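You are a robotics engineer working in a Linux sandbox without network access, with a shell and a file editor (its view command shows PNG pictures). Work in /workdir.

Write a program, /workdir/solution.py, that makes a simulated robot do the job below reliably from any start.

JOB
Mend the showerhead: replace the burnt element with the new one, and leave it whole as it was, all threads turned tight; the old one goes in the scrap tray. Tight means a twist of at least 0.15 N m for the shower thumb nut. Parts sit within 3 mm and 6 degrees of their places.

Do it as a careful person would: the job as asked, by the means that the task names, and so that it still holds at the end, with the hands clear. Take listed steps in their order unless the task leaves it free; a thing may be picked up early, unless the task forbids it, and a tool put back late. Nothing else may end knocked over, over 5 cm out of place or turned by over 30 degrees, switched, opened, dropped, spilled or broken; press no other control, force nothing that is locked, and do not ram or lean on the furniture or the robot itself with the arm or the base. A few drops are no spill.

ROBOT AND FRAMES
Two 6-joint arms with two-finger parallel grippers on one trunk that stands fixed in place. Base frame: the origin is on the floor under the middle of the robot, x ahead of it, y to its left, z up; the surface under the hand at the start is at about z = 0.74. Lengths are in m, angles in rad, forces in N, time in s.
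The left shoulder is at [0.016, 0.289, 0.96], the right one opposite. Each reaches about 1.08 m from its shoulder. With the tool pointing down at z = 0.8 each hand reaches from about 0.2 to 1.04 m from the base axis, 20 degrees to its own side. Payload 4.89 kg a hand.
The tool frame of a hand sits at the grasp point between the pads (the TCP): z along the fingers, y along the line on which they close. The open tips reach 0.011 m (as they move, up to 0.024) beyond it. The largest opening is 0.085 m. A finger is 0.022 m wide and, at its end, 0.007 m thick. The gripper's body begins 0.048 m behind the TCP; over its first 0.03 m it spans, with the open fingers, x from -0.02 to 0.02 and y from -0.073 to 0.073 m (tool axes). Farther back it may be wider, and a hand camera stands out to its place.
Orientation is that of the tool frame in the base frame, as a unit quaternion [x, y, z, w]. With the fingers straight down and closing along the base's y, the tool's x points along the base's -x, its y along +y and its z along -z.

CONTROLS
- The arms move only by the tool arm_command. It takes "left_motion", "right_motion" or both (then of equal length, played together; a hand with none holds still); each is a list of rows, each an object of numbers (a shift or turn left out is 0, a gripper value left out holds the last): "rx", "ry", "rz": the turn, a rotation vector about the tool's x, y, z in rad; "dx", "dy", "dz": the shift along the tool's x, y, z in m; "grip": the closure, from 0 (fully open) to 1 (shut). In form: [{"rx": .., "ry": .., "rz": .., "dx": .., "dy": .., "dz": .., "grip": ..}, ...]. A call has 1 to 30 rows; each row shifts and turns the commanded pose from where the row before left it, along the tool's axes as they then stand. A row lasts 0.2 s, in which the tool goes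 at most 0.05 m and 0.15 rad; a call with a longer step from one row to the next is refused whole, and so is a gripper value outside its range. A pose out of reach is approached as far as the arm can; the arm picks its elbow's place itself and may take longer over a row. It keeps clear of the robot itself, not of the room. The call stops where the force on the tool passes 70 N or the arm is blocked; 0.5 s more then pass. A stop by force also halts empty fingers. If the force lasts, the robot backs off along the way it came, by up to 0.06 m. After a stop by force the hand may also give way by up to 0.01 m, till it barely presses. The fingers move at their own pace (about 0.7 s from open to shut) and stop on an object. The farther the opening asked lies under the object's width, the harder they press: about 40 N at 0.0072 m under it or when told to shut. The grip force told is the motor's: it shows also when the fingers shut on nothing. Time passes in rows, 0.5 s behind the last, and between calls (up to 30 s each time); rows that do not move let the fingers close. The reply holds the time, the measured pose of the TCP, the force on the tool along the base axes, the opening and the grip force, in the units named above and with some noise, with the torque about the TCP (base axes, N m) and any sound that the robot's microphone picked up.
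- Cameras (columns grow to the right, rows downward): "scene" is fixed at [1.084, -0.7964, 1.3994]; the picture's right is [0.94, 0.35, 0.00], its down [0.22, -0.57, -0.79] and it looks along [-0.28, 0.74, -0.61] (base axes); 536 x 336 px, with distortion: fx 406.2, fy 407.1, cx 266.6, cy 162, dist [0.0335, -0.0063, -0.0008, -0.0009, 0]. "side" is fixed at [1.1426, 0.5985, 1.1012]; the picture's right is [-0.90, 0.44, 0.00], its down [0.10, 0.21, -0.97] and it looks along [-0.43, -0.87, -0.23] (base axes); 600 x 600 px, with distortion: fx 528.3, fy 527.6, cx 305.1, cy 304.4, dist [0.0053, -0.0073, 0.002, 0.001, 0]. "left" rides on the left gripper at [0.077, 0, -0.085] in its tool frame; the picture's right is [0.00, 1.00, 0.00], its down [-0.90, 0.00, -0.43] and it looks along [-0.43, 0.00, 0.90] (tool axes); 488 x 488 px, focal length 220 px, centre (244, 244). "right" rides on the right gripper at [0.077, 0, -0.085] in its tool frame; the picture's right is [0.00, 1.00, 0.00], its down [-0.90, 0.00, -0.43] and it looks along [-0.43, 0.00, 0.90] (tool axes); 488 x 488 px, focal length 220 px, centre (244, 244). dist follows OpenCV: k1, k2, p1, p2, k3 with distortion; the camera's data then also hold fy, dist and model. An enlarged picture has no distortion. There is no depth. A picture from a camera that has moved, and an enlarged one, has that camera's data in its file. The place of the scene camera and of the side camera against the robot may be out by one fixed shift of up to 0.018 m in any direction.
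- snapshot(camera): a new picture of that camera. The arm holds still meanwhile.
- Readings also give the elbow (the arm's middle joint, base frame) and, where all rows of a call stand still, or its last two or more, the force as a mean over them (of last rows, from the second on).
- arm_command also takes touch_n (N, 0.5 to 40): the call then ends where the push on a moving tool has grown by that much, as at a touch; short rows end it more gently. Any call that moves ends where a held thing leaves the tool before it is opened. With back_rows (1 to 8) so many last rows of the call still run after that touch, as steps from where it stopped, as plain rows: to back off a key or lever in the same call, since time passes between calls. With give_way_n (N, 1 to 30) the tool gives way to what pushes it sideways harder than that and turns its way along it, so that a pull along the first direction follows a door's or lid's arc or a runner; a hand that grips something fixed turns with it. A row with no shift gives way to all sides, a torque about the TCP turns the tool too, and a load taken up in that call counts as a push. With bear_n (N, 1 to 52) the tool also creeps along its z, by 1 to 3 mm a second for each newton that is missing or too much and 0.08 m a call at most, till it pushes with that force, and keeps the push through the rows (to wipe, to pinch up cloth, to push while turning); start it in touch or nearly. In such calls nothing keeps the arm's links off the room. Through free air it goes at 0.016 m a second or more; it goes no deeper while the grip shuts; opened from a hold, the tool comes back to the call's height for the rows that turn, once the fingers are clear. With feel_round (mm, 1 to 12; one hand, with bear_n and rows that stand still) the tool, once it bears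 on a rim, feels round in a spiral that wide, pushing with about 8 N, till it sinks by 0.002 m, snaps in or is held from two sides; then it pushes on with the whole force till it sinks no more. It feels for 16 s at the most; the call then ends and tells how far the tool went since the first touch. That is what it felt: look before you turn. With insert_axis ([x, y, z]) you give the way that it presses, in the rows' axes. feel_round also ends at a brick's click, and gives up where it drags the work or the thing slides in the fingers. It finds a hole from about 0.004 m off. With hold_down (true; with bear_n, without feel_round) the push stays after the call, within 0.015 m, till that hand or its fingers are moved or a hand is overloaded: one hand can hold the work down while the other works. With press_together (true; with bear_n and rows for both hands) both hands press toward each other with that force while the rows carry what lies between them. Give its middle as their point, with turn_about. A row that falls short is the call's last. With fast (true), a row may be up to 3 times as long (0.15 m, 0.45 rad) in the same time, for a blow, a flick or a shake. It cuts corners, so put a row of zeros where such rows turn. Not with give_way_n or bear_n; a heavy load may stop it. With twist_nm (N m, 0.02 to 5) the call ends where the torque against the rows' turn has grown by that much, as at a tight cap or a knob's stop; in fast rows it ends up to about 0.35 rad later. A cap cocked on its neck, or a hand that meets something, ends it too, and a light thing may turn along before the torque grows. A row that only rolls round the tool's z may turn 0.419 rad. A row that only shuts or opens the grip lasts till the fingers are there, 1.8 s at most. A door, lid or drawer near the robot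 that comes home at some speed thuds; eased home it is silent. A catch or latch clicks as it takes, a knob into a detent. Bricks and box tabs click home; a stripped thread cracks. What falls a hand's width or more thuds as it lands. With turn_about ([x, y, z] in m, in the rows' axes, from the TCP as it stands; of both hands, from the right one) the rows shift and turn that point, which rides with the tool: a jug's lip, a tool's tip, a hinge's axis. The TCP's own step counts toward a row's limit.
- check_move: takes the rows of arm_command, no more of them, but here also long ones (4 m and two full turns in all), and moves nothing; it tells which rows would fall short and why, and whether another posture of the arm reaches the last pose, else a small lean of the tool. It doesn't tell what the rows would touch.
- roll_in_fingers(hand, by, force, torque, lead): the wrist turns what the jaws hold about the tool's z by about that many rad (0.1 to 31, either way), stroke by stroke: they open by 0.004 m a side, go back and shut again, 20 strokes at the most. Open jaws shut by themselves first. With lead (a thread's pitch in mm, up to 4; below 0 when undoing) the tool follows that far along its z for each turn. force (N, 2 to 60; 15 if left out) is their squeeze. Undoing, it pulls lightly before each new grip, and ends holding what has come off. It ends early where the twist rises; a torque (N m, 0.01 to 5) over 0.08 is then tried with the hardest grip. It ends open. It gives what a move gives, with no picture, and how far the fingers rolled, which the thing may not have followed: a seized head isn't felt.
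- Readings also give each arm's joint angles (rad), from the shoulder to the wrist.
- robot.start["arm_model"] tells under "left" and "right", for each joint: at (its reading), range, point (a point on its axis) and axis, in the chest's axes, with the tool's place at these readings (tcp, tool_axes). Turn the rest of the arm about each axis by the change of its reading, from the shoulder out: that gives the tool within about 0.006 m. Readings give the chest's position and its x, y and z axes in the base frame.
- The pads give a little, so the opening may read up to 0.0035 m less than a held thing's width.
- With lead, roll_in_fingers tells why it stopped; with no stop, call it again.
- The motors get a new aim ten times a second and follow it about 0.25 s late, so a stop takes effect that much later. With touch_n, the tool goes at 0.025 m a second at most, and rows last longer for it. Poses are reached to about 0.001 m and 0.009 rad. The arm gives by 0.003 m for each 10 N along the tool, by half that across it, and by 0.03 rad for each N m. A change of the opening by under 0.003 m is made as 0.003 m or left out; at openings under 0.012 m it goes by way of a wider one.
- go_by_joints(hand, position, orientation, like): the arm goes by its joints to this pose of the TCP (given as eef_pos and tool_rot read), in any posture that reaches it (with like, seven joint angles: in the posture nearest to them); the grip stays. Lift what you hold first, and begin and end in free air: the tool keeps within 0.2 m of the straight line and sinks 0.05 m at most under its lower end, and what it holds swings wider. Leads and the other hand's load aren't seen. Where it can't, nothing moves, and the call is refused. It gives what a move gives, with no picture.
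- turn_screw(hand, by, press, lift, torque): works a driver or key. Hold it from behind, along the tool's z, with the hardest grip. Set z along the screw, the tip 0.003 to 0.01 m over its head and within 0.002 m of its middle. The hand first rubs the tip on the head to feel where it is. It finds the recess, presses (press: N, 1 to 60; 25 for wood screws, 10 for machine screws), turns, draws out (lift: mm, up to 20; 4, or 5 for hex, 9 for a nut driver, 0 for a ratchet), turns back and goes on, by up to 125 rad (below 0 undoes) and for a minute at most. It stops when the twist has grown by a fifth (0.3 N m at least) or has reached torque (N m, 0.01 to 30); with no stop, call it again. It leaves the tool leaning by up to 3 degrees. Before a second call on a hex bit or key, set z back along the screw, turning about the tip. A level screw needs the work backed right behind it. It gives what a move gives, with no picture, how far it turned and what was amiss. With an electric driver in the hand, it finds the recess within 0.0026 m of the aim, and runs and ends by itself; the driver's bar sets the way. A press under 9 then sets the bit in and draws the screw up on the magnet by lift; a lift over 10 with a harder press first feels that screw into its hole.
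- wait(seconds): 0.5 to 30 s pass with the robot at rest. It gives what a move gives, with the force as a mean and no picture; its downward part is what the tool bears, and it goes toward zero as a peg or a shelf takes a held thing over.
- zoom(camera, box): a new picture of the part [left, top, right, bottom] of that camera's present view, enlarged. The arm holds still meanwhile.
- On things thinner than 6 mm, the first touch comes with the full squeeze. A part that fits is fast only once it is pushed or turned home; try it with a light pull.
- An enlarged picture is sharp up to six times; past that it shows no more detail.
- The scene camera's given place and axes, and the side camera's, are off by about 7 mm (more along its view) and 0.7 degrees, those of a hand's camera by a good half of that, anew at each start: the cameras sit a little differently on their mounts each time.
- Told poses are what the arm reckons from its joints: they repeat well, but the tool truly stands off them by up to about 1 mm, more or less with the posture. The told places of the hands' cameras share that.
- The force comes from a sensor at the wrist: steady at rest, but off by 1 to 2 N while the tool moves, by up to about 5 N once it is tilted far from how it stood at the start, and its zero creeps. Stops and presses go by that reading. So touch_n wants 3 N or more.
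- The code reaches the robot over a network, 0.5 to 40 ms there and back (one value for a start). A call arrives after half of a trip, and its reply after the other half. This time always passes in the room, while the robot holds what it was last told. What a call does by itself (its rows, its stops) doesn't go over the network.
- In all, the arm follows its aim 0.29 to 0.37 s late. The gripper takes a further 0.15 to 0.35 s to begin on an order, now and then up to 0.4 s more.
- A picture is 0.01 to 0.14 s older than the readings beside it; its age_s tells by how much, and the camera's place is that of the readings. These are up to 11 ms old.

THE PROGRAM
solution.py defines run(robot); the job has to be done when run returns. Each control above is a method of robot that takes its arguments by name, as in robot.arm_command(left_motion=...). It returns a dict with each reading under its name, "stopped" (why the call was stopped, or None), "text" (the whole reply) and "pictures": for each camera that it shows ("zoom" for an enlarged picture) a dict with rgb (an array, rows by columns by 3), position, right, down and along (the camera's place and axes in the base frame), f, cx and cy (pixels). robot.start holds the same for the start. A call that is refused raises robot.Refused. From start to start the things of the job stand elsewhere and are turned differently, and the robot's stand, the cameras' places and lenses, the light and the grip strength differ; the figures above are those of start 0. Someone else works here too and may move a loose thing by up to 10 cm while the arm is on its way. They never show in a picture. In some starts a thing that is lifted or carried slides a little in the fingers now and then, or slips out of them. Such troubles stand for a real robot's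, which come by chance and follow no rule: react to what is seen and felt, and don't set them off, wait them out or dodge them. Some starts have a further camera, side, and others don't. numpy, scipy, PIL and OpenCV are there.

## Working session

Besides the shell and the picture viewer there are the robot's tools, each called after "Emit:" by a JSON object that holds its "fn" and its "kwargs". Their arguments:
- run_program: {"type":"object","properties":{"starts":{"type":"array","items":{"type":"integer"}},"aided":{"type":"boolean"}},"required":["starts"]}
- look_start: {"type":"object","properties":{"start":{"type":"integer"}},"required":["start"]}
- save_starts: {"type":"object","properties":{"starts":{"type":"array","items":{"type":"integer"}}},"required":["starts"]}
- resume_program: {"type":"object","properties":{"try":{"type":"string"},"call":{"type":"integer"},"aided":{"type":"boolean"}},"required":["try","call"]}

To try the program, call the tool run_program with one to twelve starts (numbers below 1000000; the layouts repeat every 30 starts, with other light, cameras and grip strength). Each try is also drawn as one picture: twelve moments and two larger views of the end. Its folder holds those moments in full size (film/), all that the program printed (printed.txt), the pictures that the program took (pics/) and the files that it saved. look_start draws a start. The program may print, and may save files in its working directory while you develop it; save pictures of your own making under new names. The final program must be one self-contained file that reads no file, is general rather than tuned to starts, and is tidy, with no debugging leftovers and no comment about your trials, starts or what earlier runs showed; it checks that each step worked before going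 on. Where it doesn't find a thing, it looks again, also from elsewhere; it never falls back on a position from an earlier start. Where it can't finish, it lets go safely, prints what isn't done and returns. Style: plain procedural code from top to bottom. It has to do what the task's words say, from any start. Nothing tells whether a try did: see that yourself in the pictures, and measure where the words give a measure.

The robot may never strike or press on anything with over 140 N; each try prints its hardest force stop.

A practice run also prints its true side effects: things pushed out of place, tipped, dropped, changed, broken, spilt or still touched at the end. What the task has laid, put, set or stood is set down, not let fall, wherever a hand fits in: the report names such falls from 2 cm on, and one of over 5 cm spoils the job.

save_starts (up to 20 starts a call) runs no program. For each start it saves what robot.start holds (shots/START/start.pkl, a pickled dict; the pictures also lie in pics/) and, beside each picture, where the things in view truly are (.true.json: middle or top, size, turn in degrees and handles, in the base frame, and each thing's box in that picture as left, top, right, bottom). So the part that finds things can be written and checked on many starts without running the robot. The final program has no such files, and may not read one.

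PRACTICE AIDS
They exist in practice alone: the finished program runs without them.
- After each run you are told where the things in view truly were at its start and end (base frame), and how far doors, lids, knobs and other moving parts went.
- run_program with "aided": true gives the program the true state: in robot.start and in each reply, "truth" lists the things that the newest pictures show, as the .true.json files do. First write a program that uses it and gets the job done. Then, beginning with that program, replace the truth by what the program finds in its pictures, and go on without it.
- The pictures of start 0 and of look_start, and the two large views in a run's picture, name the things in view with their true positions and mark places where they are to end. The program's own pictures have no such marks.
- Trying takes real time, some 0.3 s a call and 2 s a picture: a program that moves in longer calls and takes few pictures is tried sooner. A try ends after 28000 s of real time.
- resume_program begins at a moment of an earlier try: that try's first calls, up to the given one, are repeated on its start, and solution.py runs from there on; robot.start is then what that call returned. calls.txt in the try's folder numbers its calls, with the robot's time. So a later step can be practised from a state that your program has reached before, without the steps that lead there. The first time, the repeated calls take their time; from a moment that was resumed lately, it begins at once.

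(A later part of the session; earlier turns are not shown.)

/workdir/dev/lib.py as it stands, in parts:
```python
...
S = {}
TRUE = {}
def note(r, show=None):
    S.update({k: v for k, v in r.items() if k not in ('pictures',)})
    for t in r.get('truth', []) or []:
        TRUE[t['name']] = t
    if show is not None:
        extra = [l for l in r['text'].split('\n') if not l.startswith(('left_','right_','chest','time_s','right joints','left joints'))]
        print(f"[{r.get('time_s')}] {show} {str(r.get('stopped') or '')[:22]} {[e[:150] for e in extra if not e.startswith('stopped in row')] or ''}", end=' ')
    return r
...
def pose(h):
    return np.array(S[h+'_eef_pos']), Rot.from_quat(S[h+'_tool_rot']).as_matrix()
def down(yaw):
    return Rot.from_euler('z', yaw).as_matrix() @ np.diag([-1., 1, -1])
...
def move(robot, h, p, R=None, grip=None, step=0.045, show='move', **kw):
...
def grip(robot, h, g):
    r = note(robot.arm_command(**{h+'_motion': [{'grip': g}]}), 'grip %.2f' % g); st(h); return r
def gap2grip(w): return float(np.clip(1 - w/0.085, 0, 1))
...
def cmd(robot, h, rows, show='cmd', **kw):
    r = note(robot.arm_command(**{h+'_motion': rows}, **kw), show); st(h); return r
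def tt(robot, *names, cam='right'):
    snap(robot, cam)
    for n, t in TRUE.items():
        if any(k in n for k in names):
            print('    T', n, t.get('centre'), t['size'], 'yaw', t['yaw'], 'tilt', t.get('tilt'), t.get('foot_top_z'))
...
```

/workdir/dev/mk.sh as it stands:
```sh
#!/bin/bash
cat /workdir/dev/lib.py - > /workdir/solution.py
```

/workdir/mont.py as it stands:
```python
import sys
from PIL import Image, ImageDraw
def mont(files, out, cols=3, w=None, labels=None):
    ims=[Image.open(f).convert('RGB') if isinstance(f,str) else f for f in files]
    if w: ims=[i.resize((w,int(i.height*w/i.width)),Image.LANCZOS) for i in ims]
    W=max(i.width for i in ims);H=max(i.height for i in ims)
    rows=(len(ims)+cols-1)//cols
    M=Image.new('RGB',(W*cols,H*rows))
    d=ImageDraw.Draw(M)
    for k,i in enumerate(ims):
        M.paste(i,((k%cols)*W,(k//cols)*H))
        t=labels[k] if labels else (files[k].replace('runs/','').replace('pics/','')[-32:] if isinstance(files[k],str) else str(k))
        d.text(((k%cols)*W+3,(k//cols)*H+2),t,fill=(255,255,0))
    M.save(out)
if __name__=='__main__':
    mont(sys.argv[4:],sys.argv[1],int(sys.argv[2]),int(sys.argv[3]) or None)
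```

Emit:
{"fn": "resume_program", "kwargs": {"try": "runs/008_start0", "call": 171, "aided": true}}

```text
start 0: the program ran to its end; ended at 413 s after 24 calls; force stops 0; side effects: none; picture: runs/009_start0/film.png
truly, at the start (base frame, m): showerhead body middle [0.86, -0.098, 0.802], turned 105.0 degrees; new element middle [0.822, -0.428, 0.764], turned 159.0 degrees; spray rose middle [0.869, -0.133, 0.814], turned 105.0 degrees; red sealing washer middle [0.869, -0.133, 0.848], turned 105.0 degrees; shower thumb nut middle [0.869, -0.133, 0.859], turned 105.0 degrees; shower scrap top [0.735, 0.09, 0.752], turned 90.0 degrees; showerhead leaflet middle [0.548, -0.112, 0.873], turned 90.0 degrees; scrap tray middle [0.735, 0.09, 0.759], turned 90.0 degrees; repair board middle [0.82, -0.2, 0.744], turned 90.0 degrees
truly, at the end (base frame, m): showerhead body middle [0.86, -0.111, 0.802], turned 125.0 degrees; new element middle [0.881, -0.142, 0.794], turned 122.0 degrees; heating chamber middle [0.881, -0.141, 0.798], turned 90.0 degrees; water spreader middle [0.72, -0.11, 0.752], turned 113.0 degrees; spray rose middle [0.865, -0.135, 0.834], turned 76.0 degrees; red sealing washer middle [0.751, -0.27, 0.75], turned 113.0 degrees; shower thumb nut middle [0.751, -0.2, 0.756], turned -18.0 degrees; burnt element middle [0.76, 0.0, 0.764], turned 113.0 degrees; shower scrap top [0.735, 0.09, 0.752], turned 90.0 degrees; repair board middle [0.82, -0.2, 0.744], turned 90.0 degrees; showerhead leaflet middle [0.548, -0.112, 0.873], turned 90.0 degrees; scrap tray middle [0.735, 0.09, 0.759], turned 90.0 degrees
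26 yaw -148.6 F -0.2 0.8 6.4 Mz 0.01 gap 0.0 ff 30.2
   M [0.07, -0.07, 0.01]
    T showerhead body [0.859, -0.111, 0.802] [0.19, 0.116, 0.109] yaw 125.0 tilt 0 [0.748, 0.856]
    T shower thumb nut [0.751, -0.2, 0.756] [0.03, 0.03, 0.016] yaw -18.0 tilt 0 [0.748, 0.764]
[388.4] cmd   r 0.8659 -0.1343 0.8932 yaw 149.9 F -1.3 -0.2 6.2 Mz -0.01 gap 0.0 ff 29.3
[391.6] cmd   r 0.8652 -0.1338 0.8931 yaw -148.2 F -2.5 1.5 8.5 Mz 0.01 gap 0.0 ff 29.5
   M [0.05, 0.02, 0.01]
[397.4] cmd   r 0.8661 -0.1337 0.8932 yaw 149.7 F -1.8 -0.2 8.4 Mz -0.01 gap 0.0 ff 30.4
[399.1] cmd stopped in row 3 (righ  r 0.8657 -0.1346 0.8932 yaw 86.0 F 0.0 -0.6 0.3 Mz -0.01 gap 0.0 ff 31.7
   M [0.08, -0.01, -0.01]
    T showerhead body [0.859, -0.111, 0.802] [0.19, 0.116, 0.109] yaw 125.0 tilt 0 [0.748, 0.856]
    T shower thumb nut [0.751, -0.2, 0.756] [0.03, 0.03, 0.016] yaw -18.0 tilt 0 [0.748, 0.764]
[400.3] cmd   r 0.8658 -0.1345 0.8928 yaw 86.0 F -1.3 -0.6 9.9 Mz 0.0 gap 0.0 ff 31.8
[401.1] cmd   r 0.8657 -0.1345 0.8928 yaw 83.7 F -1.7 -0.8 10.8 Mz 0.02 gap 0.0 ff 32.4
[401.9] cmd   r 0.8657 -0.1345 0.8927 yaw 81.4 F -2.0 -0.4 11.2 Mz 0.01 gap 0.0 ff 31.7
[402.7] cmd   r 0.8657 -0.1344 0.8928 yaw 79.1 F -1.6 -0.4 10.7 Mz 0.0 gap 0.0 ff 31.8
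[403.5] cmd   r 0.8656 -0.1342 0.8928 yaw 77.1 F -1.4 -0.3 10.6 Mz 0.02 gap 0.0 ff 29.9
[404.3] cmd   r 0.8655 -0.1341 0.8928 yaw 74.5 F -1.1 -0.1 10.8 Mz 0.01 gap 0.0 ff 29.2
[405.1] cmd   r 0.8656 -0.1343 0.8928 yaw 72.5 F -2.3 1.4 10.5 Mz 0.0 gap 0.0 ff 30.2
[406.1] cmd   r 0.8655 -0.1341 0.8927 yaw 70.0 F -2.1 1.0 10.5 Mz 0.01 gap 0.0 ff 30.1
[406.9] cmd   r 0.8653 -0.1342 0.8928 yaw 67.8 F -2.4 1.4 11.0 Mz 0.01 gap 0.0 ff 29.5
[407.7] cmd   r 0.8653 -0.1342 0.8928 yaw 65.7 F -3.1 1.0 10.6 Mz 0.0 gap 0.0 ff 29.5
[408.7] cmd   r 0.8655 -0.1339 0.8928 yaw 63.1 F -2.8 1.5 10.6 Mz 0.02 gap 0.0 ff 30.2
    T showerhead body [0.86, -0.111, 0.802] [0.19, 0.116, 0.109] yaw 125.0 tilt 0 [0.748, 0.856]
    T shower thumb nut [0.751, -0.2, 0.756] [0.03, 0.03, 0.016] yaw -18.0 tilt 0 [0.748, 0.764]
[409.9] cmd   r 0.866 -0.1346 0.8936 yaw 62.9 F -1.6 0.9 1.4 Mz 0.0 gap 0.0 ff 32.0
[411.3] grip 0.40   r 0.8657 -0.1348 0.8924 yaw 62.9 F 0.2 -0.2 -0.2 Mz 0.0 gap 0.0512 ff 0.1
[412.5] cmd   r 0.8657 -0.1348 0.9524 yaw 62.9 F 0.0 0.2 -0.4 Mz 0.0 gap 0.0512 ff 0.1
    T showerhead body [0.86, -0.111, 0.802] [0.19, 0.116, 0.109] yaw 125.0 tilt 0 [0.748, 0.856]
    T shower thumb nut [0.751, -0.2, 0.756] [0.03, 0.03, 0.016] yaw -18.0 tilt 0 [0.748, 0.764]
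```

```bash
cd /workdir; d=$(ls -d runs/* | tail -1); tail -1 $d/calls.txt; head -16 $d/printed.txt
```

```text
195 412.5 s snapshot
r 0.8655 -0.1342 0.8925 yaw 149.7 F -0.3 0.1 0.2 Mz 0.02 gap 0.0 ff 30.2
[379.1] cmd   r 0.8656 -0.1343 0.892 yaw 149.7 F -0.4 0.2 2.9 Mz 0.01 gap 0.0 ff 29.6
[382.8] cmd   r 0.866 -0.1335 0.8926 yaw -148.6 F -0.2 0.8 6.4 Mz 0.01 gap 0.0 ff 30.2
   M [0.07, -0.07, 0.01]
    T showerhead body [0.859, -0.111, 0.802] [0.19, 0.116, 0.109] yaw 125.0 tilt 0 [0.748, 0.856]
    T shower thumb nut [0.751, -0.2, 0.756] [0.03, 0.03, 0.016] yaw -18.0 tilt 0 [0.748, 0.764]
[388.4] cmd   r 0.8659 -0.1343 0.8932 yaw 149.9 F -1.3 -0.2 6.2 Mz -0.01 gap 0.0 ff 29.3
[391.6] cmd   r 0.8652 -0.1338 0.8931 yaw -148.2 F -2.5 1.5 8.5 Mz 0.01 gap 0.0 ff 29.5
   M [0.05, 0.02, 0.01]
[397.4] cmd   r 0.8661 -0.1337 0.8932 yaw 149.7 F -1.8 -0.2 8.4 Mz -0.01 gap 0.0 ff 30.4
[399.1] cmd stopped in row 3 (righ  r 0.8657 -0.1346 0.8932 yaw 86.0 F 0.0 -0.6 0.3 Mz -0.01 gap 0.0 ff 31.7
   M [0.08, -0.01, -0.01]
    T showerhead body [0.859, -0.111, 0.802] [0.19, 0.116, 0.109] yaw 125.0 tilt 0 [0.748, 0.856]
    T shower thumb nut [0.751, -0.2, 0.756] [0.03, 0.03, 0.016] yaw -18.0 tilt 0 [0.748, 0.764]
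[400.3] cmd   r 0.8658 -0.1345 0.8928 yaw 86.0 F -1.3 -0.6 9.9 Mz 0.0 gap 0.0 ff 31.8
[401.1] cmd   r 0.8657 -0.1345 0.8928 yaw 83.7 F -1.7 -0.8 10.8 Mz 0.02 gap 0.0 ff 32.4
```

```bash
cd /workdir; paste <(sed -n '96,171p' runs/008_start0/calls.txt) <(sed -n '96,171p' runs/009_start0/calls.txt) | awk '{printf "%s %s %s|%s  ", $1,$2,$6,substr($4,1,3)}'; python3 mont.py m.png 4 400 runs/009_start0/film/*.png
```

```text
96 277.2 277.2|go_  97 279.0 279.0|arm  98 280.4 280.4|arm  99 281.8 281.8|arm  100 283.4 283.4|arm  101 285.9 285.9|arm  102 286.0 286.0|sna  103 286.0 286.0|sna  104 286.0 286.0|zoo  105 287.4 287.4|arm  106 288.6 288.6|arm  107 290.2 289.7|arm  108 291.4 290.9|arm  109 292.6 292.1|arm  110 294.0 293.5|arm  111 294.8 294.4|arm  112 294.8 294.4|sna  113 294.8 294.4|zoo  114 295.6 295.3|arm  115 298.5 297.4|arm  116 300.5 298.6|arm  117 301.7 300.0|arm  118 302.9 301.2|arm  119 302.9 301.2|sna  120 302.9 301.2|zoo  121 305.8 303.2|arm  122 306.6 304.0|arm  123 310.9 308.3|arm  124 312.9 309.5|arm  125 314.1 310.7|arm  126 314.1 310.7|sna  127 316.7 313.4|arm  128 318.8 315.4|arm  129 320.7 317.6|arm  130 321.9 318.8|arm  131 324.6 320.6|arm  132 326.2 321.4|arm  133 330.5 325.6|arm  134 331.7 326.8|arm  135 332.9 328.0|arm  136 334.4 329.4|arm  137 335.8 330.8|arm  138 337.8 332.6|arm  139 339.2 333.6|arm  140 340.6 335.0|arm  141 341.4 335.8|arm  142 344.1 336.8|arm  143 345.3 338.2|arm  144 346.3 339.2|arm  145 347.7 340.8|arm  146 348.9 341.9|arm  147 350.3 343.3|arm  148 351.5 344.5|arm  149 352.9 345.9|arm  150 353.7 346.7|arm  151 357.9 349.7|arm  152 359.1 350.9|arm  153 360.1 351.9|arm  154 362.3 353.3|arm  155 364.6 354.7|arm  156 365.9 356.1|arm  157 367.4 357.5|arm  158 368.9 358.9|arm  159 369.7 359.9|arm  160 371.3 361.5|arm  161 372.5 362.7|arm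  162 373.5 363.6|arm  163 373.6 363.7|sna  164 374.9 365.7|arm  165 377.1 367.9|arm  166 379.4 369.3|arm  167 380.8 370.7|arm  168 385.2 375.1|arm  169 385.9 375.9|arm  170 387.3 378.1|arm  171 387.3 378.1|sna  
```

View /workdir/m.png

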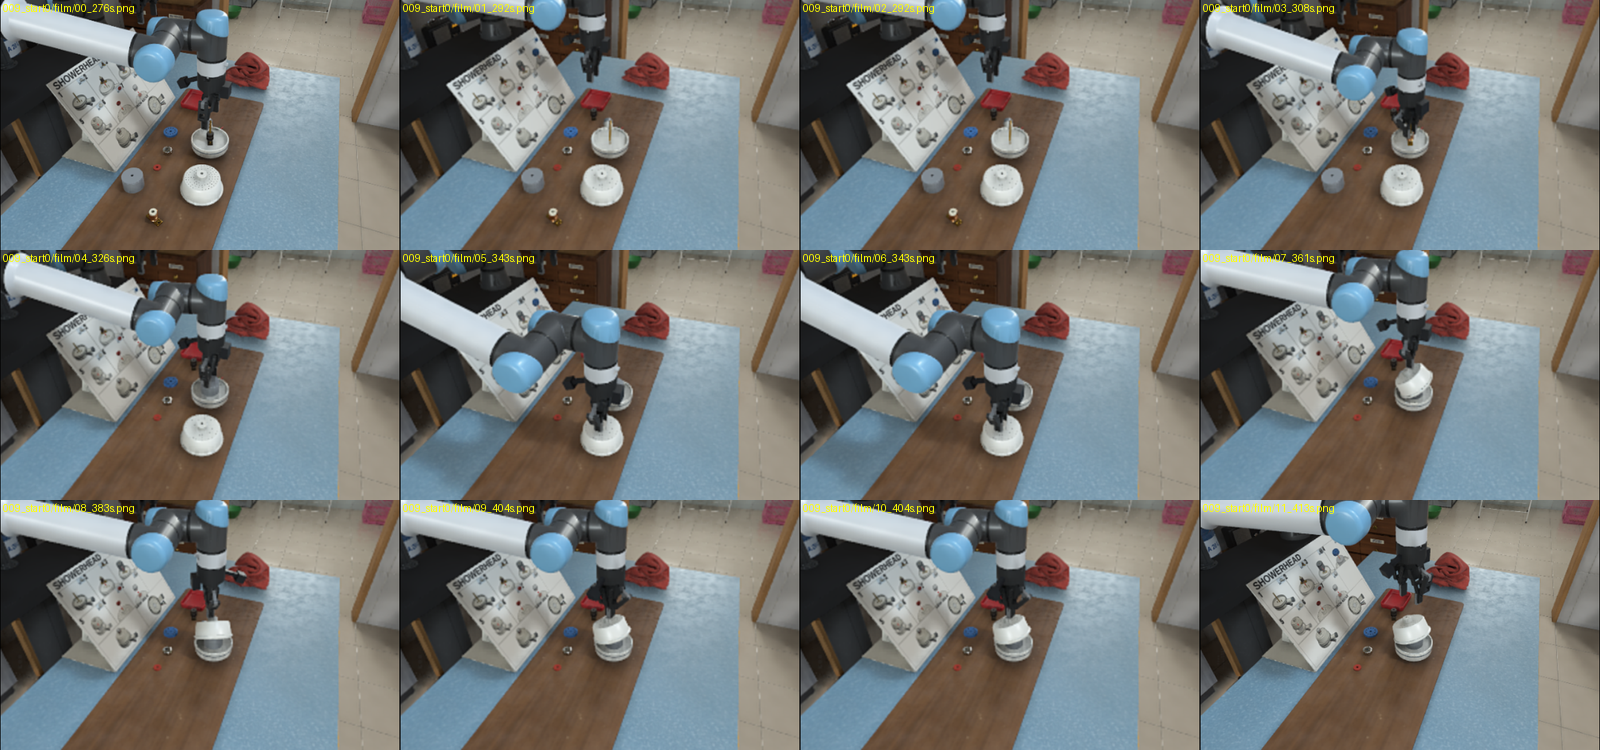

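```bash
cd /workdir; dev/mk.sh <<'EOF'
def run(robot):
    note(robot.start)
    h = 'right'
    c = np.array(TRUE['shower thumb nut']['centre']); c[2]=0
    move(robot, h, [c[0], c[1], 1.05], down(0), grip=gap2grip(0.04), show=None)
    q = S['right_joint angles'][0]
    lo, hi = q-2.8, q+2.8
    z = 0.877
    move(robot, h, c+[0,0,0.92], down(lo), show=None)
    move(robot, h, c+[0,0,z], show=None)
    grip(robot, h, 1.0)
    cmd(robot, h, [{'dz':0.002}]*2)
    for k in range(5): cmd(robot, h, [{'rz':-0.04}])
    cmd(robot, h, [{'rz':-0.4,'dz':-0.4/6.283*0.001}]*13+[{'rz':-0.2}])
    for k in range(6):
        cmd(robot, h, [{'dz':-0.004},{'grip':gap2grip(0.038)}]+[{'rz':0.4}]*14+[{'grip':1.0},{'dz':0.004}], show=None) if 0 else None
        note(robot.arm_command(right_motion=[{'dz':-0.004},{'grip':gap2grip(0.038)}]+[{'rz':0.4}]*14+[{'grip':1.0},{'dz':0.004}]))
        cmd(robot, h, [{'rz':-0.4,'dz':-0.4/6.283*0.001}]*14)
    tt(robot, 'body', 'nut')
    cmd(robot, h, [{'dz':-0.004},{'dz':-0.002}])
    cmd(robot, h, [{'dz':-0.005}]*3)
    tt(robot, 'body', 'nut')
    cmd(robot, h, [{'dz':0.005}]*3+[{'dz':0.004}])
    for k in range(8):
        r = cmd(robot, h, [{'rz':0.4,'dz':0.4/6.283*0.001}]*14, twist_nm=0.1)
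        if r['stopped']: break
        note(robot.arm_command(right_motion=[{'dz':-0.002},{'grip':gap2grip(0.038)}]+[{'rz':-0.4}]*14+[{'grip':1.0},{'dz':0.002}]))
    tt(robot, 'body', 'nut')
    cmd(robot, h, [{'dz':0.002}]*3)
    for k in range(12):
        r = cmd(robot, h, [{'rz':0.04}])
        if abs(S['right_moment'][2]) > 0.33: break
    tt(robot, 'body', 'nut')
EOF
```

```text
(no output)
```

Emit:
{"fn": "run_program", "kwargs": {"starts": [0,4], "aided": true}}

```text
start 0: the program ran to its end; ended at 123 s after 44 calls; force stops 0; side effects: shower nut is still touched; picture: runs/010_start0/film.png
truly, at the start (base frame, m): showerhead body middle [0.86, -0.098, 0.802], turned 105.0 degrees; new element middle [0.822, -0.428, 0.764], turned 159.0 degrees; spray rose middle [0.869, -0.133, 0.814], turned 105.0 degrees; red sealing washer middle [0.869, -0.133, 0.848], turned 105.0 degrees; shower thumb nut middle [0.869, -0.133, 0.859], turned 105.0 degrees; shower scrap top [0.735, 0.09, 0.752], turned 90.0 degrees; showerhead leaflet middle [0.548, -0.112, 0.873], turned 90.0 degrees; scrap tray middle [0.735, 0.09, 0.759], turned 90.0 degrees; repair board middle [0.82, -0.2, 0.744], turned 90.0 degrees
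truly, at the end (base frame, m): showerhead body middle [0.856, -0.098, 0.802], turned 111.0 degrees; new element middle [0.822, -0.428, 0.764], turned 159.0 degrees; spray rose middle [0.869, -0.132, 0.814], turned 111.0 degrees; red sealing washer middle [0.869, -0.132, 0.848], turned 111.0 degrees; shower thumb nut middle [0.869, -0.132, 0.859], turned -157.0 degrees; shower scrap top [0.735, 0.09, 0.752], turned 90.0 degrees; repair board middle [0.82, -0.2, 0.744], turned 90.0 degrees; scrap tray middle [0.735, 0.09, 0.759], turned 90.0 degrees; showerhead leaflet middle [0.548, -0.112, 0.873], turned 90.0 degrees
332 0.8783 yaw 171.2 F -0.9 -1.4 5.2 Mz -0.02 gap 0.0288 ff 39.9
[26.4] cmd   r 0.8689 -0.133 0.88 yaw 171.1 F -2.3 -2.3 7.5 Mz -0.03 gap 0.0295 ff 39.7
[35.2] cmd   r 0.8688 -0.1331 0.8813 yaw 170.9 F -1.5 -1.5 7.1 Mz -0.03 gap 0.0301 ff 39.8
[44.0] cmd   r 0.8687 -0.1328 0.8827 yaw 171.1 F -0.9 -1.7 5.6 Mz -0.03 gap 0.0301 ff 39.9
[52.8] cmd   r 0.8691 -0.1327 0.8841 yaw 171.1 F -1.6 -0.4 6.9 Mz -0.02 gap 0.0295 ff 40.2
[61.4] cmd   r 0.8692 -0.1325 0.8852 yaw 171.1 F -1.3 -0.8 5.3 Mz -0.02 gap 0.0301 ff 39.7
[70.2] cmd   r 0.8692 -0.1326 0.8863 yaw 170.9 F -1.4 -0.8 5.1 Mz -0.02 gap 0.0291 ff 40.2
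    T showerhead body [0.859, -0.097, 0.802] [0.19, 0.116, 0.109] yaw 105.0 tilt 0 [0.748, 0.857]
    T shower thumb nut [0.869, -0.132, 0.864] [0.03, 0.03, 0.016] yaw -170.0 tilt 0 [0.856, 0.872]
[71.3] cmd   r 0.869 -0.1326 0.8893 yaw 170.9 F -0.1 0.3 -0.7 Mz -0.01 gap 0.0291 ff 39.5
[72.5] cmd   r 0.869 -0.1325 0.9039 yaw 170.9 F -0.1 0.0 -0.6 Mz -0.01 gap 0.0291 ff 39.7
    T showerhead body [0.859, -0.097, 0.802] [0.19, 0.116, 0.109] yaw 105.0 tilt 0 [0.748, 0.856]
    T shower thumb nut [0.869, -0.132, 0.882] [0.03, 0.03, 0.016] yaw -170.0 tilt 0 [0.873, 0.89]
[73.9] cmd   r 0.8689 -0.1329 0.8865 yaw 171.1 F -1.2 -1.0 3.0 Mz 0.03 gap 0.0291 ff 39.7
[77.3] cmd   r 0.8688 -0.1334 0.8853 yaw -150.3 F -1.3 -2.8 3.5 Mz 0.02 gap 0.0291 ff 40.0
[86.3] cmd   r 0.8686 -0.1336 0.8854 yaw -149.9 F -0.5 -0.6 5.2 Mz 0.03 gap 0.0301 ff 39.9
[94.9] cmd   r 0.8691 -0.1332 0.8831 yaw -149.9 F 0.1 -0.4 4.6 Mz 0.03 gap 0.0295 ff 39.5
[104.1] cmd   r 0.8691 -0.1336 0.8822 yaw -149.7 F -0.9 -0.6 5.8 Mz 0.03 gap 0.0301 ff 40.2
[112.9] cmd   r 0.8689 -0.1334 0.8813 yaw -149.9 F -0.1 -2.7 5.8 Mz 0.01 gap 0.0295 ff 39.4
[120.4] cmd stopped in row 10 (rig  r 0.8697 -0.1337 0.8792 yaw -5.6 F -1.0 -1.1 1.5 Mz -0.13 gap 0.0301 ff 39.8
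    T showerhead body [0.854, -0.099, 0.802] [0.19, 0.116, 0.109] yaw 113.0 tilt 0 [0.748, 0.857]
    T shower thumb nut [0.869, -0.133, 0.859] [0.03, 0.03, 0.016] yaw -154.0 tilt 0 [0.851, 0.867]
[121.7] cmd   r 0.8698 -0.1337 0.8792 yaw -5.3 F -1.8 -0.8 8.3 Mz 0.0 gap 0.0301 ff 40.0
[122.5] cmd   r 0.8701 -0.1334 0.8792 yaw -7.2 F -1.5 -0.4 8.1 Mz 0.32 gap 0.0301 ff 39.6
[123.3] cmd   r 0.8703 -0.133 0.879 yaw -9.4 F -0.1 0.0 7.7 Mz 0.36 gap 0.0295 ff 39.7
    T showerhead body [0.856, -0.098, 0.802] [0.19, 0.116, 0.109] yaw 111.0 tilt 0 [0.748, 0.856]
    T shower thumb nut [0.869, -0.132, 0.859] [0.03, 0.03, 0.016] yaw -157.0 tilt 0 [0.851, 0.867]

start 4: the program ran to its end; ended at 132 s after 44 calls; force stops 0; side effects: shower nut is still touched; picture: runs/010_start4/film.png
truly, at the start (base frame, m): showerhead body middle [0.73, -0.12, 0.802], turned 127.0 degrees; new element middle [0.737, -0.311, 0.764], turned -59.0 degrees; spray rose middle [0.753, -0.149, 0.814], turned 127.0 degrees; red sealing washer middle [0.753, -0.149, 0.848], turned 127.0 degrees; shower thumb nut middle [0.753, -0.149, 0.859], turned 127.0 degrees; shower scrap top [0.702, 0.143, 0.752], turned 89.0 degrees; scrap tray middle [0.702, 0.143, 0.759], turned 89.0 degrees; showerhead leaflet middle [0.503, -0.15, 0.873], turned 90.0 degrees
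truly, at the end (base frame, m): showerhead body middle [0.726, -0.124, 0.802], turned 138.0 degrees; new element middle [0.737, -0.31, 0.764], turned -59.0 degrees; spray rose middle [0.753, -0.149, 0.814], turned 138.0 degrees; red sealing washer middle [0.753, -0.149, 0.848], turned 138.0 degrees; shower thumb nut middle [0.753, -0.149, 0.859], turned -132.0 degrees; shower scrap top [0.702, 0.144, 0.752], turned 89.0 degrees; repair board middle [0.78, -0.148, 0.744], turned 89.0 degrees; showerhead leaflet middle [0.503, -0.15, 0.873], turned 90.0 degrees; scrap tray middle [0.702, 0.144, 0.759], turned 89.0 degrees
.1488 0.8789 yaw 171.2 F -1.3 -1.1 8.1 Mz -0.02 gap 0.0296 ff 44.2
[29.4] cmd   r 0.753 -0.1486 0.8801 yaw 171.3 F -1.3 -0.8 8.2 Mz -0.03 gap 0.0296 ff 43.9
[38.4] cmd   r 0.753 -0.1486 0.8816 yaw 171.2 F -2.0 -0.5 8.0 Mz -0.01 gap 0.0293 ff 43.8
[47.4] cmd   r 0.7531 -0.1488 0.8828 yaw 170.9 F -2.8 -0.3 8.2 Mz -0.01 gap 0.0296 ff 43.7
[56.2] cmd   r 0.7535 -0.1485 0.8843 yaw 170.9 F -1.6 -0.1 7.8 Mz -0.02 gap 0.0299 ff 44.2
[65.4] cmd   r 0.7527 -0.1483 0.8854 yaw 170.9 F -1.5 -0.1 5.8 Mz -0.01 gap 0.0296 ff 43.9
[74.6] cmd   r 0.7522 -0.1483 0.8863 yaw 171.1 F -0.4 1.1 5.7 Mz -0.01 gap 0.0296 ff 44.1
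    T showerhead body [0.731, -0.119, 0.802] [0.19, 0.116, 0.109] yaw 127.0 tilt 0 [0.748, 0.856]
    T shower thumb nut [0.753, -0.149, 0.864] [0.03, 0.03, 0.016] yaw -147.0 tilt 0 [0.856, 0.872]
[75.7] cmd   r 0.7526 -0.1484 0.8892 yaw 171.2 F -0.4 0.4 -0.7 Mz 0.0 gap 0.0296 ff 43.7
[77.0] cmd   r 0.7526 -0.1484 0.9045 yaw 171.2 F 0.1 0.4 -0.7 Mz 0.01 gap 0.0296 ff 43.4
    T showerhead body [0.731, -0.119, 0.802] [0.19, 0.116, 0.109] yaw 127.0 tilt 0 [0.748, 0.856]
    T shower thumb nut [0.753, -0.149, 0.882] [0.03, 0.03, 0.016] yaw -147.0 tilt 0 [0.874, 0.89]
[78.6] cmd   r 0.7525 -0.148 0.8864 yaw 171.2 F -0.3 1.6 1.7 Mz -0.01 gap 0.0296 ff 43.8
[83.0] cmd   r 0.7526 -0.1491 0.8853 yaw -149.7 F -2.0 -0.4 4.2 Mz 0.01 gap 0.0296 ff 43.9
[92.2] cmd   r 0.7526 -0.1494 0.8853 yaw -149.1 F -2.2 -3.2 5.9 Mz 0.03 gap 0.0296 ff 43.5
[101.2] cmd   r 0.7528 -0.1493 0.8838 yaw -149.1 F 1.3 -1.5 5.1 Mz 0.0 gap 0.0299 ff 44.2
[110.3] cmd   r 0.7526 -0.1492 0.8825 yaw -149.4 F -2.6 -2.4 5.8 Mz 0.01 gap 0.0296 ff 44.1
[120.1] cmd   r 0.753 -0.1496 0.8811 yaw -149.3 F -0.2 -2.8 5.6 Mz 0.02 gap 0.0293 ff 43.8
[128.9] cmd stopped in row 10 (rig  r 0.7538 -0.1496 0.8797 yaw -9.9 F 1.4 0.5 0.7 Mz 0.0 gap 0.0296 ff 44.4
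    T showerhead body [0.726, -0.124, 0.802] [0.19, 0.116, 0.109] yaw 137.0 tilt 0 [0.748, 0.857]
    T shower thumb nut [0.753, -0.149, 0.859] [0.03, 0.03, 0.016] yaw -133.0 tilt 0 [0.851, 0.867]
[130.2] cmd   r 0.7538 -0.1494 0.8797 yaw -8.0 F -2.2 -0.6 9.8 Mz -0.04 gap 0.0296 ff 43.5
[131.1] cmd   r 0.754 -0.1493 0.8796 yaw -9.3 F -2.0 -0.8 11.0 Mz 0.33 gap 0.0299 ff 43.5
[132.0] cmd   r 0.7543 -0.1493 0.8795 yaw -11.6 F -1.5 -0.6 9.2 Mz 0.36 gap 0.0299 ff 44.2
    T showerhead body [0.726, -0.124, 0.802] [0.19, 0.116, 0.109] yaw 138.0 tilt 0 [0.748, 0.857]
    T shower thumb nut [0.753, -0.149, 0.859] [0.03, 0.03, 0.016] yaw -132.0 tilt 0 [0.851, 0.867]
```

```bash
cd /workdir; for d in $(ls -d runs/* | tail -2); do echo $d; cat $d/printed.txt | cut -c1-130; done
```

```text
runs/010_start0
[9.2] grip 1.00   r 0.8692 -0.1336 0.8775 yaw -150.0 F 0.9 -2.1 0.6 Mz 0.01 gap 0.0288 ff 39.6
[10.2] cmd   r 0.8692 -0.1336 0.8775 yaw -150.0 F 0.4 -3.8 6.7 Mz 0.04 gap 0.0288 ff 40.0
[11.0] cmd   r 0.8692 -0.1336 0.8775 yaw -147.6 F 0.3 -3.9 7.4 Mz -0.08 gap 0.0288 ff 39.8
[11.8] cmd   r 0.8692 -0.1337 0.8775 yaw -145.4 F 0.2 -3.9 7.3 Mz -0.07 gap 0.0288 ff 39.7
[12.6] cmd   r 0.8693 -0.1337 0.8775 yaw -143.3 F 0.3 -3.9 7.3 Mz -0.03 gap 0.0288 ff 39.9
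[13.4] cmd   r 0.8692 -0.1337 0.8775 yaw -140.7 F -0.6 -3.4 7.5 Mz -0.01 gap 0.0288 ff 39.8
[14.2] cmd   r 0.8692 -0.1337 0.8775 yaw -138.6 F 0.2 -3.9 6.8 Mz -0.04 gap 0.0288 ff 39.4
[17.6] cmd   r 0.8689 -0.1332 0.8783 yaw 171.2 F -0.9 -1.4 5.2 Mz -0.02 gap 0.0288 ff 39.9
[26.4] cmd   r 0.8689 -0.133 0.88 yaw 171.1 F -2.3 -2.3 7.5 Mz -0.03 gap 0.0295 ff 39.7
[35.2] cmd   r 0.8688 -0.1331 0.8813 yaw 170.9 F -1.5 -1.5 7.1 Mz -0.03 gap 0.0301 ff 39.8
[44.0] cmd   r 0.8687 -0.1328 0.8827 yaw 171.1 F -0.9 -1.7 5.6 Mz -0.03 gap 0.0301 ff 39.9
[52.8] cmd   r 0.8691 -0.1327 0.8841 yaw 171.1 F -1.6 -0.4 6.9 Mz -0.02 gap 0.0295 ff 40.2
[61.4] cmd   r 0.8692 -0.1325 0.8852 yaw 171.1 F -1.3 -0.8 5.3 Mz -0.02 gap 0.0301 ff 39.7
[70.2] cmd   r 0.8692 -0.1326 0.8863 yaw 170.9 F -1.4 -0.8 5.1 Mz -0.02 gap 0.0291 ff 40.2
    T showerhead body [0.859, -0.097, 0.802] [0.19, 0.116, 0.109] yaw 105.0 tilt 0 [0.748, 0.857]
    T shower thumb nut [0.869, -0.132, 0.864] [0.03, 0.03, 0.016] yaw -170.0 tilt 0 [0.856, 0.872]
[71.3] cmd   r 0.869 -0.1326 0.8893 yaw 170.9 F -0.1 0.3 -0.7 Mz -0.01 gap 0.0291 ff 39.5
[72.5] cmd   r 0.869 -0.1325 0.9039 yaw 170.9 F -0.1 0.0 -0.6 Mz -0.01 gap 0.0291 ff 39.7
    T showerhead body [0.859, -0.097, 0.802] [0.19, 0.116, 0.109] yaw 105.0 tilt 0 [0.748, 0.856]
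    T shower thumb nut [0.869, -0.132, 0.882] [0.03, 0.03, 0.016] yaw -170.0 tilt 0 [0.873, 0.89]
[73.9] cmd   r 0.8689 -0.1329 0.8865 yaw 171.1 F -1.2 -1.0 3.0 Mz 0.03 gap 0.0291 ff 39.7
[77.3] cmd   r 0.8688 -0.1334 0.8853 yaw -150.3 F -1.3 -2.8 3.5 Mz 0.02 gap 0.0291 ff 40.0
[86.3] cmd   r 0.8686 -0.1336 0.8854 yaw -149.9 F -0.5 -0.6 5.2 Mz 0.03 gap 0.0301 ff 39.9
[94.9] cmd   r 0.8691 -0.1332 0.8831 yaw -149.9 F 0.1 -0.4 4.6 Mz 0.03 gap 0.0295 ff 39.5
[104.1] cmd   r 0.8691 -0.1336 0.8822 yaw -149.7 F -0.9 -0.6 5.8 Mz 0.03 gap 0.0301 ff 40.2
[112.9] cmd   r 0.8689 -0.1334 0.8813 yaw -149.9 F -0.1 -2.7 5.8 Mz 0.01 gap 0.0295 ff 39.4
[120.4] cmd stopped in row 10 (rig  r 0.8697 -0.1337 0.8792 yaw -5.6 F -1.0 -1.1 1.5 Mz -0.13 gap 0.0301 ff 39.8
    T showerhead body [0.854, -0.099, 0.802] [0.19, 0.116, 0.109] yaw 113.0 tilt 0 [0.748, 0.857]
    T shower thumb nut [0.869, -0.133, 0.859] [0.03, 0.03, 0.016] yaw -154.0 tilt 0 [0.851, 0.867]
[121.7] cmd   r 0.8698 -0.1337 0.8792 yaw -5.3 F -1.8 -0.8 8.3 Mz 0.0 gap 0.0301 ff 40.0
[122.5] cmd   r 0.8701 -0.1334 0.8792 yaw -7.2 F -1.5 -0.4 8.1 Mz 0.32 gap 0.0301 ff 39.6
[123.3] cmd   r 0.8703 -0.133 0.879 yaw -9.4 F -0.1 0.0 7.7 Mz 0.36 gap 0.0295 ff 39.7
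    T showerhead body [0.856, -0.098, 0.802] [0.19, 0.116, 0.109] yaw 111.0 tilt 0 [0.748, 0.856]
    T shower thumb nut [0.869, -0.132, 0.859] [0.03, 0.03, 0.016] yaw -157.0 tilt 0 [0.851, 0.867]
runs/010_start4
[10.7] grip 1.00   r 0.7527 -0.1488 0.878 yaw -149.5 F 1.0 -1.3 0.6 Mz -0.02 gap 0.0296 ff 43.8
[11.8] cmd   r 0.7527 -0.1488 0.878 yaw -149.5 F -0.7 -1.9 8.2 Mz -0.02 gap 0.0296 ff 44.0
[12.7] cmd   r 0.7527 -0.1488 0.878 yaw -147.5 F -1.9 -1.2 8.3 Mz -0.09 gap 0.0296 ff 43.8
[13.7] cmd   r 0.7527 -0.1488 0.878 yaw -145.1 F -1.1 -0.9 8.6 Mz -0.06 gap 0.0296 ff 43.1
[14.6] cmd   r 0.7527 -0.1488 0.878 yaw -143.0 F -1.3 -1.0 8.5 Mz -0.05 gap 0.0296 ff 44.2
[15.4] cmd   r 0.7528 -0.1487 0.8781 yaw -140.5 F -1.5 -0.9 8.5 Mz -0.06 gap 0.0296 ff 43.9
[16.4] cmd   r 0.7528 -0.1487 0.8781 yaw -138.3 F -1.6 -0.6 8.2 Mz -0.04 gap 0.0296 ff 43.5
[20.1] cmd   r 0.7526 -0.1488 0.8789 yaw 171.2 F -1.3 -1.1 8.1 Mz -0.02 gap 0.0296 ff 44.2
[29.4] cmd   r 0.753 -0.1486 0.8801 yaw 171.3 F -1.3 -0.8 8.2 Mz -0.03 gap 0.0296 ff 43.9
[38.4] cmd   r 0.753 -0.1486 0.8816 yaw 171.2 F -2.0 -0.5 8.0 Mz -0.01 gap 0.0293 ff 43.8
[47.4] cmd   r 0.7531 -0.1488 0.8828 yaw 170.9 F -2.8 -0.3 8.2 Mz -0.01 gap 0.0296 ff 43.7
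[56.2] cmd   r 0.7535 -0.1485 0.8843 yaw 170.9 F -1.6 -0.1 7.8 Mz -0.02 gap 0.0299 ff 44.2
[65.4] cmd   r 0.7527 -0.1483 0.8854 yaw 170.9 F -1.5 -0.1 5.8 Mz -0.01 gap 0.0296 ff 43.9
[74.6] cmd   r 0.7522 -0.1483 0.8863 yaw 171.1 F -0.4 1.1 5.7 Mz -0.01 gap 0.0296 ff 44.1
    T showerhead body [0.731, -0.119, 0.802] [0.19, 0.116, 0.109] yaw 127.0 tilt 0 [0.748, 0.856]
    T shower thumb nut [0.753, -0.149, 0.864] [0.03, 0.03, 0.016] yaw -147.0 tilt 0 [0.856, 0.872]
[75.7] cmd   r 0.7526 -0.1484 0.8892 yaw 171.2 F -0.4 0.4 -0.7 Mz 0.0 gap 0.0296 ff 43.7
[77.0] cmd   r 0.7526 -0.1484 0.9045 yaw 171.2 F 0.1 0.4 -0.7 Mz 0.01 gap 0.0296 ff 43.4
    T showerhead body [0.731, -0.119, 0.802] [0.19, 0.116, 0.109] yaw 127.0 tilt 0 [0.748, 0.856]
    T shower thumb nut [0.753, -0.149, 0.882] [0.03, 0.03, 0.016] yaw -147.0 tilt 0 [0.874, 0.89]
[78.6] cmd   r 0.7525 -0.148 0.8864 yaw 171.2 F -0.3 1.6 1.7 Mz -0.01 gap 0.0296 ff 43.8
[83.0] cmd   r 0.7526 -0.1491 0.8853 yaw -149.7 F -2.0 -0.4 4.2 Mz 0.01 gap 0.0296 ff 43.9
[92.2] cmd   r 0.7526 -0.1494 0.8853 yaw -149.1 F -2.2 -3.2 5.9 Mz 0.03 gap 0.0296 ff 43.5
[101.2] cmd   r 0.7528 -0.1493 0.8838 yaw -149.1 F 1.3 -1.5 5.1 Mz 0.0 gap 0.0299 ff 44.2
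[110.3] cmd   r 0.7526 -0.1492 0.8825 yaw -149.4 F -2.6 -2.4 5.8 Mz 0.01 gap 0.0296 ff 44.1
[120.1] cmd   r 0.753 -0.1496 0.8811 yaw -149.3 F -0.2 -2.8 5.6 Mz 0.02 gap 0.0293 ff 43.8
[128.9] cmd stopped in row 10 (rig  r 0.7538 -0.1496 0.8797 yaw -9.9 F 1.4 0.5 0.7 Mz 0.0 gap 0.0296 ff 44.4
    T showerhead body [0.726, -0.124, 0.802] [0.19, 0.116, 0.109] yaw 137.0 tilt 0 [0.748, 0.857]
    T shower thumb nut [0.753, -0.149, 0.859] [0.03, 0.03, 0.016] yaw -133.0 tilt 0 [0.851, 0.867]
[130.2] cmd   r 0.7538 -0.1494 0.8797 yaw -8.0 F -2.2 -0.6 9.8 Mz -0.04 gap 0.0296 ff 43.5
[131.1] cmd   r 0.754 -0.1493 0.8796 yaw -9.3 F -2.0 -0.8 11.0 Mz 0.33 gap 0.0299 ff 43.5
[132.0] cmd   r 0.7543 -0.1493 0.8795 yaw -11.6 F -1.5 -0.6 9.2 Mz 0.36 gap 0.0299 ff 44.2
    T showerhead body [0.726, -0.124, 0.802] [0.19, 0.116, 0.109] yaw 138.0 tilt 0 [0.748, 0.857]
    T shower thumb nut [0.753, -0.149, 0.859] [0.03, 0.03, 0.016] yaw -132.0 tilt 0 [0.851, 0.867]
```

```bash
cd /workdir; python3 - <<'EOF'
import pickle,numpy as np
from scipy.spatial.transform import Rotation as Rot
np.set_printoptions(precision=4,suppress=True)
for i in range(0,20,2):
    s=pickle.load(open(f'shots/{i}/start.pkl','rb'))
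    p=s['pictures']['right']; R=Rot.from_quat(s['right_tool_rot']).as_matrix()
    print(i,p['rgb'].shape,p['f'],p['cx'],p['cy'],p.get('dist'),R.T@(p['position']-s['right_eef_pos']),R.T@p['along'], s['pictures']['scene']['rgb'].shape, s['pictures']['scene'].get('model'), np.round(s['arm_model']['right']['point'][0],3))
EOF
cat >> dev/lib.py <<'EOF'
import pickle
LOG = []
def keep(tag, r, cam='zoom', **kw):
    LOG.append(dict(tag=tag, pic=r['pictures'][cam], state={k: v for k, v in S.items() if k.startswith(('left_','right_','time'))}, truth={k: dict(v) for k, v in TRUE.items()}, **kw))
    return r['pictures'][cam]
def zoomp(robot, h, p, size, tag):
    p0, R0 = pose(h)
    C = p0 + R0@[0.077,0,-0.085]; d = R0.T@(np.array(p)-C)
    z = d@[-0.432,0,0.902]; u = 244+220*d[1]/z; v = 244+220*(d@[-0.902,0,-0.432])/z
    half = int(np.clip(220*size/z, 41, 244)); u = int(np.clip(u, half, 488-half)); v = int(np.clip(v, half, 488-half))
    return keep(tag, note(robot.zoom(camera=h, box=[u-half, v-half, u+half, v+half])))
EOF
dev/mk.sh <<'EOF'
def run(robot):
    note(robot.start)
    h = 'right'
    c = np.array(TRUE['shower thumb nut']['centre']); c[2]=0
    move(robot, h, [0.76, -0.2, 1.08], down(0), grip=0, show=None)
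    keep('survey', note(robot.snapshot(camera=h)), h)
    q = np.arctan2(c[1]+0.42, c[0]-0.06)-0.15
    u = np.array([np.cos(q), np.sin(q), 0])
    for off, z, yaw in [(-0.04,0.96,0),(0,0.91,0),(0,0.90,-1.3),(0,0.90,-2.6)]:
        move(robot, h, c+off*u+[0,0,z], down(q+yaw), show=None)
        zoomp(robot, h, c+[0,0,0.835], 0.065, 'rose')
    keep('wide', note(robot.snapshot(camera=h)), h)
    e = np.array(TRUE['new element']['centre']); e[2]=0
    move(robot, h, e+[0,0,0.90], down(0), show=None)
    move(robot, h, e+[0,0,0.83], down(0), grip=gap2grip(0.05), show=None)
    zoomp(robot, h, e+[0,0,0.765], 0.04, 'new')
    e = np.array(TRUE['new element']['centre']); e[2]=0
    move(robot, h, e+[0,0,0.788], show=None)
    grip(robot, h, 1.0)
    move(robot, h, e+[0,0,0.90])
    zoomp(robot, h, e+[0,0,0.88], 0.03, 'new held')
    pickle.dump(LOG, open('log.pkl','wb'))
EOF
```

```text
0 (488, 488, 3) 220.4 244.0 244.0 None [ 0.0777 -0.0003 -0.0845] [-0.4316  0.0002  0.9021] (336, 536, 3) radial [ 0.06 -0.42  0.  ]
2 (488, 488, 3) 220.4 244.0 244.0 None [ 0.0761  0.     -0.0845] [-0.4311  0.0005  0.9023] (336, 536, 3) radial [ 0.06 -0.42  0.  ]
4 (488, 488, 3) 220.4 244.0 244.0 None [ 0.0779 -0.0002 -0.0845] [-0.43    0.0011  0.9029] (336, 536, 3) radial [ 0.06 -0.42  0.  ]
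6 (488, 488, 3) 220.4 244.0 244.0 None [ 0.0777 -0.0005 -0.0846] [-0.4303  0.      0.9028] (336, 536, 3) radial [ 0.06 -0.42  0.  ]
8 (488, 488, 3) 220.4 244.0 244.0 None [ 0.076  -0.0008 -0.0846] [-0.4286 -0.0017  0.9036] (336, 536, 3) radial [ 0.06 -0.42  0.  ]
10 (488, 488, 3) 220.4 244.0 244.0 None [ 0.0764  0.0007 -0.0844] [-0.4294 -0.0022  0.9032] (336, 536, 3) radial [ 0.06 -0.42  0.  ]
12 (488, 488, 3) 220.4 244.0 244.0 None [ 0.0762 -0.0006 -0.0844] [-0.4312  0.0012  0.9023] (336, 536, 3) radial [ 0.06 -0.42  0.  ]
14 (488, 488, 3) 220.4 244.0 244.0 None [ 0.0764  0.0007 -0.0847] [-0.4301  0.001   0.9029] (336, 536, 3) radial [ 0.06 -0.42  0.  ]
16 (488, 488, 3) 220.4 244.0 244.0 None [ 0.0775  0.0006 -0.0846] [-0.4298  0.0008  0.9029] (336, 536, 3) radial [ 0.06 -0.42  0.  ]
18 (488, 488, 3) 220.4 244.0 244.0 None [ 0.0777 -0.0002 -0.0843] [-0.4295 -0.0002  0.9031] (336, 536, 3) radial [ 0.06 -0.42  0.  ]
```

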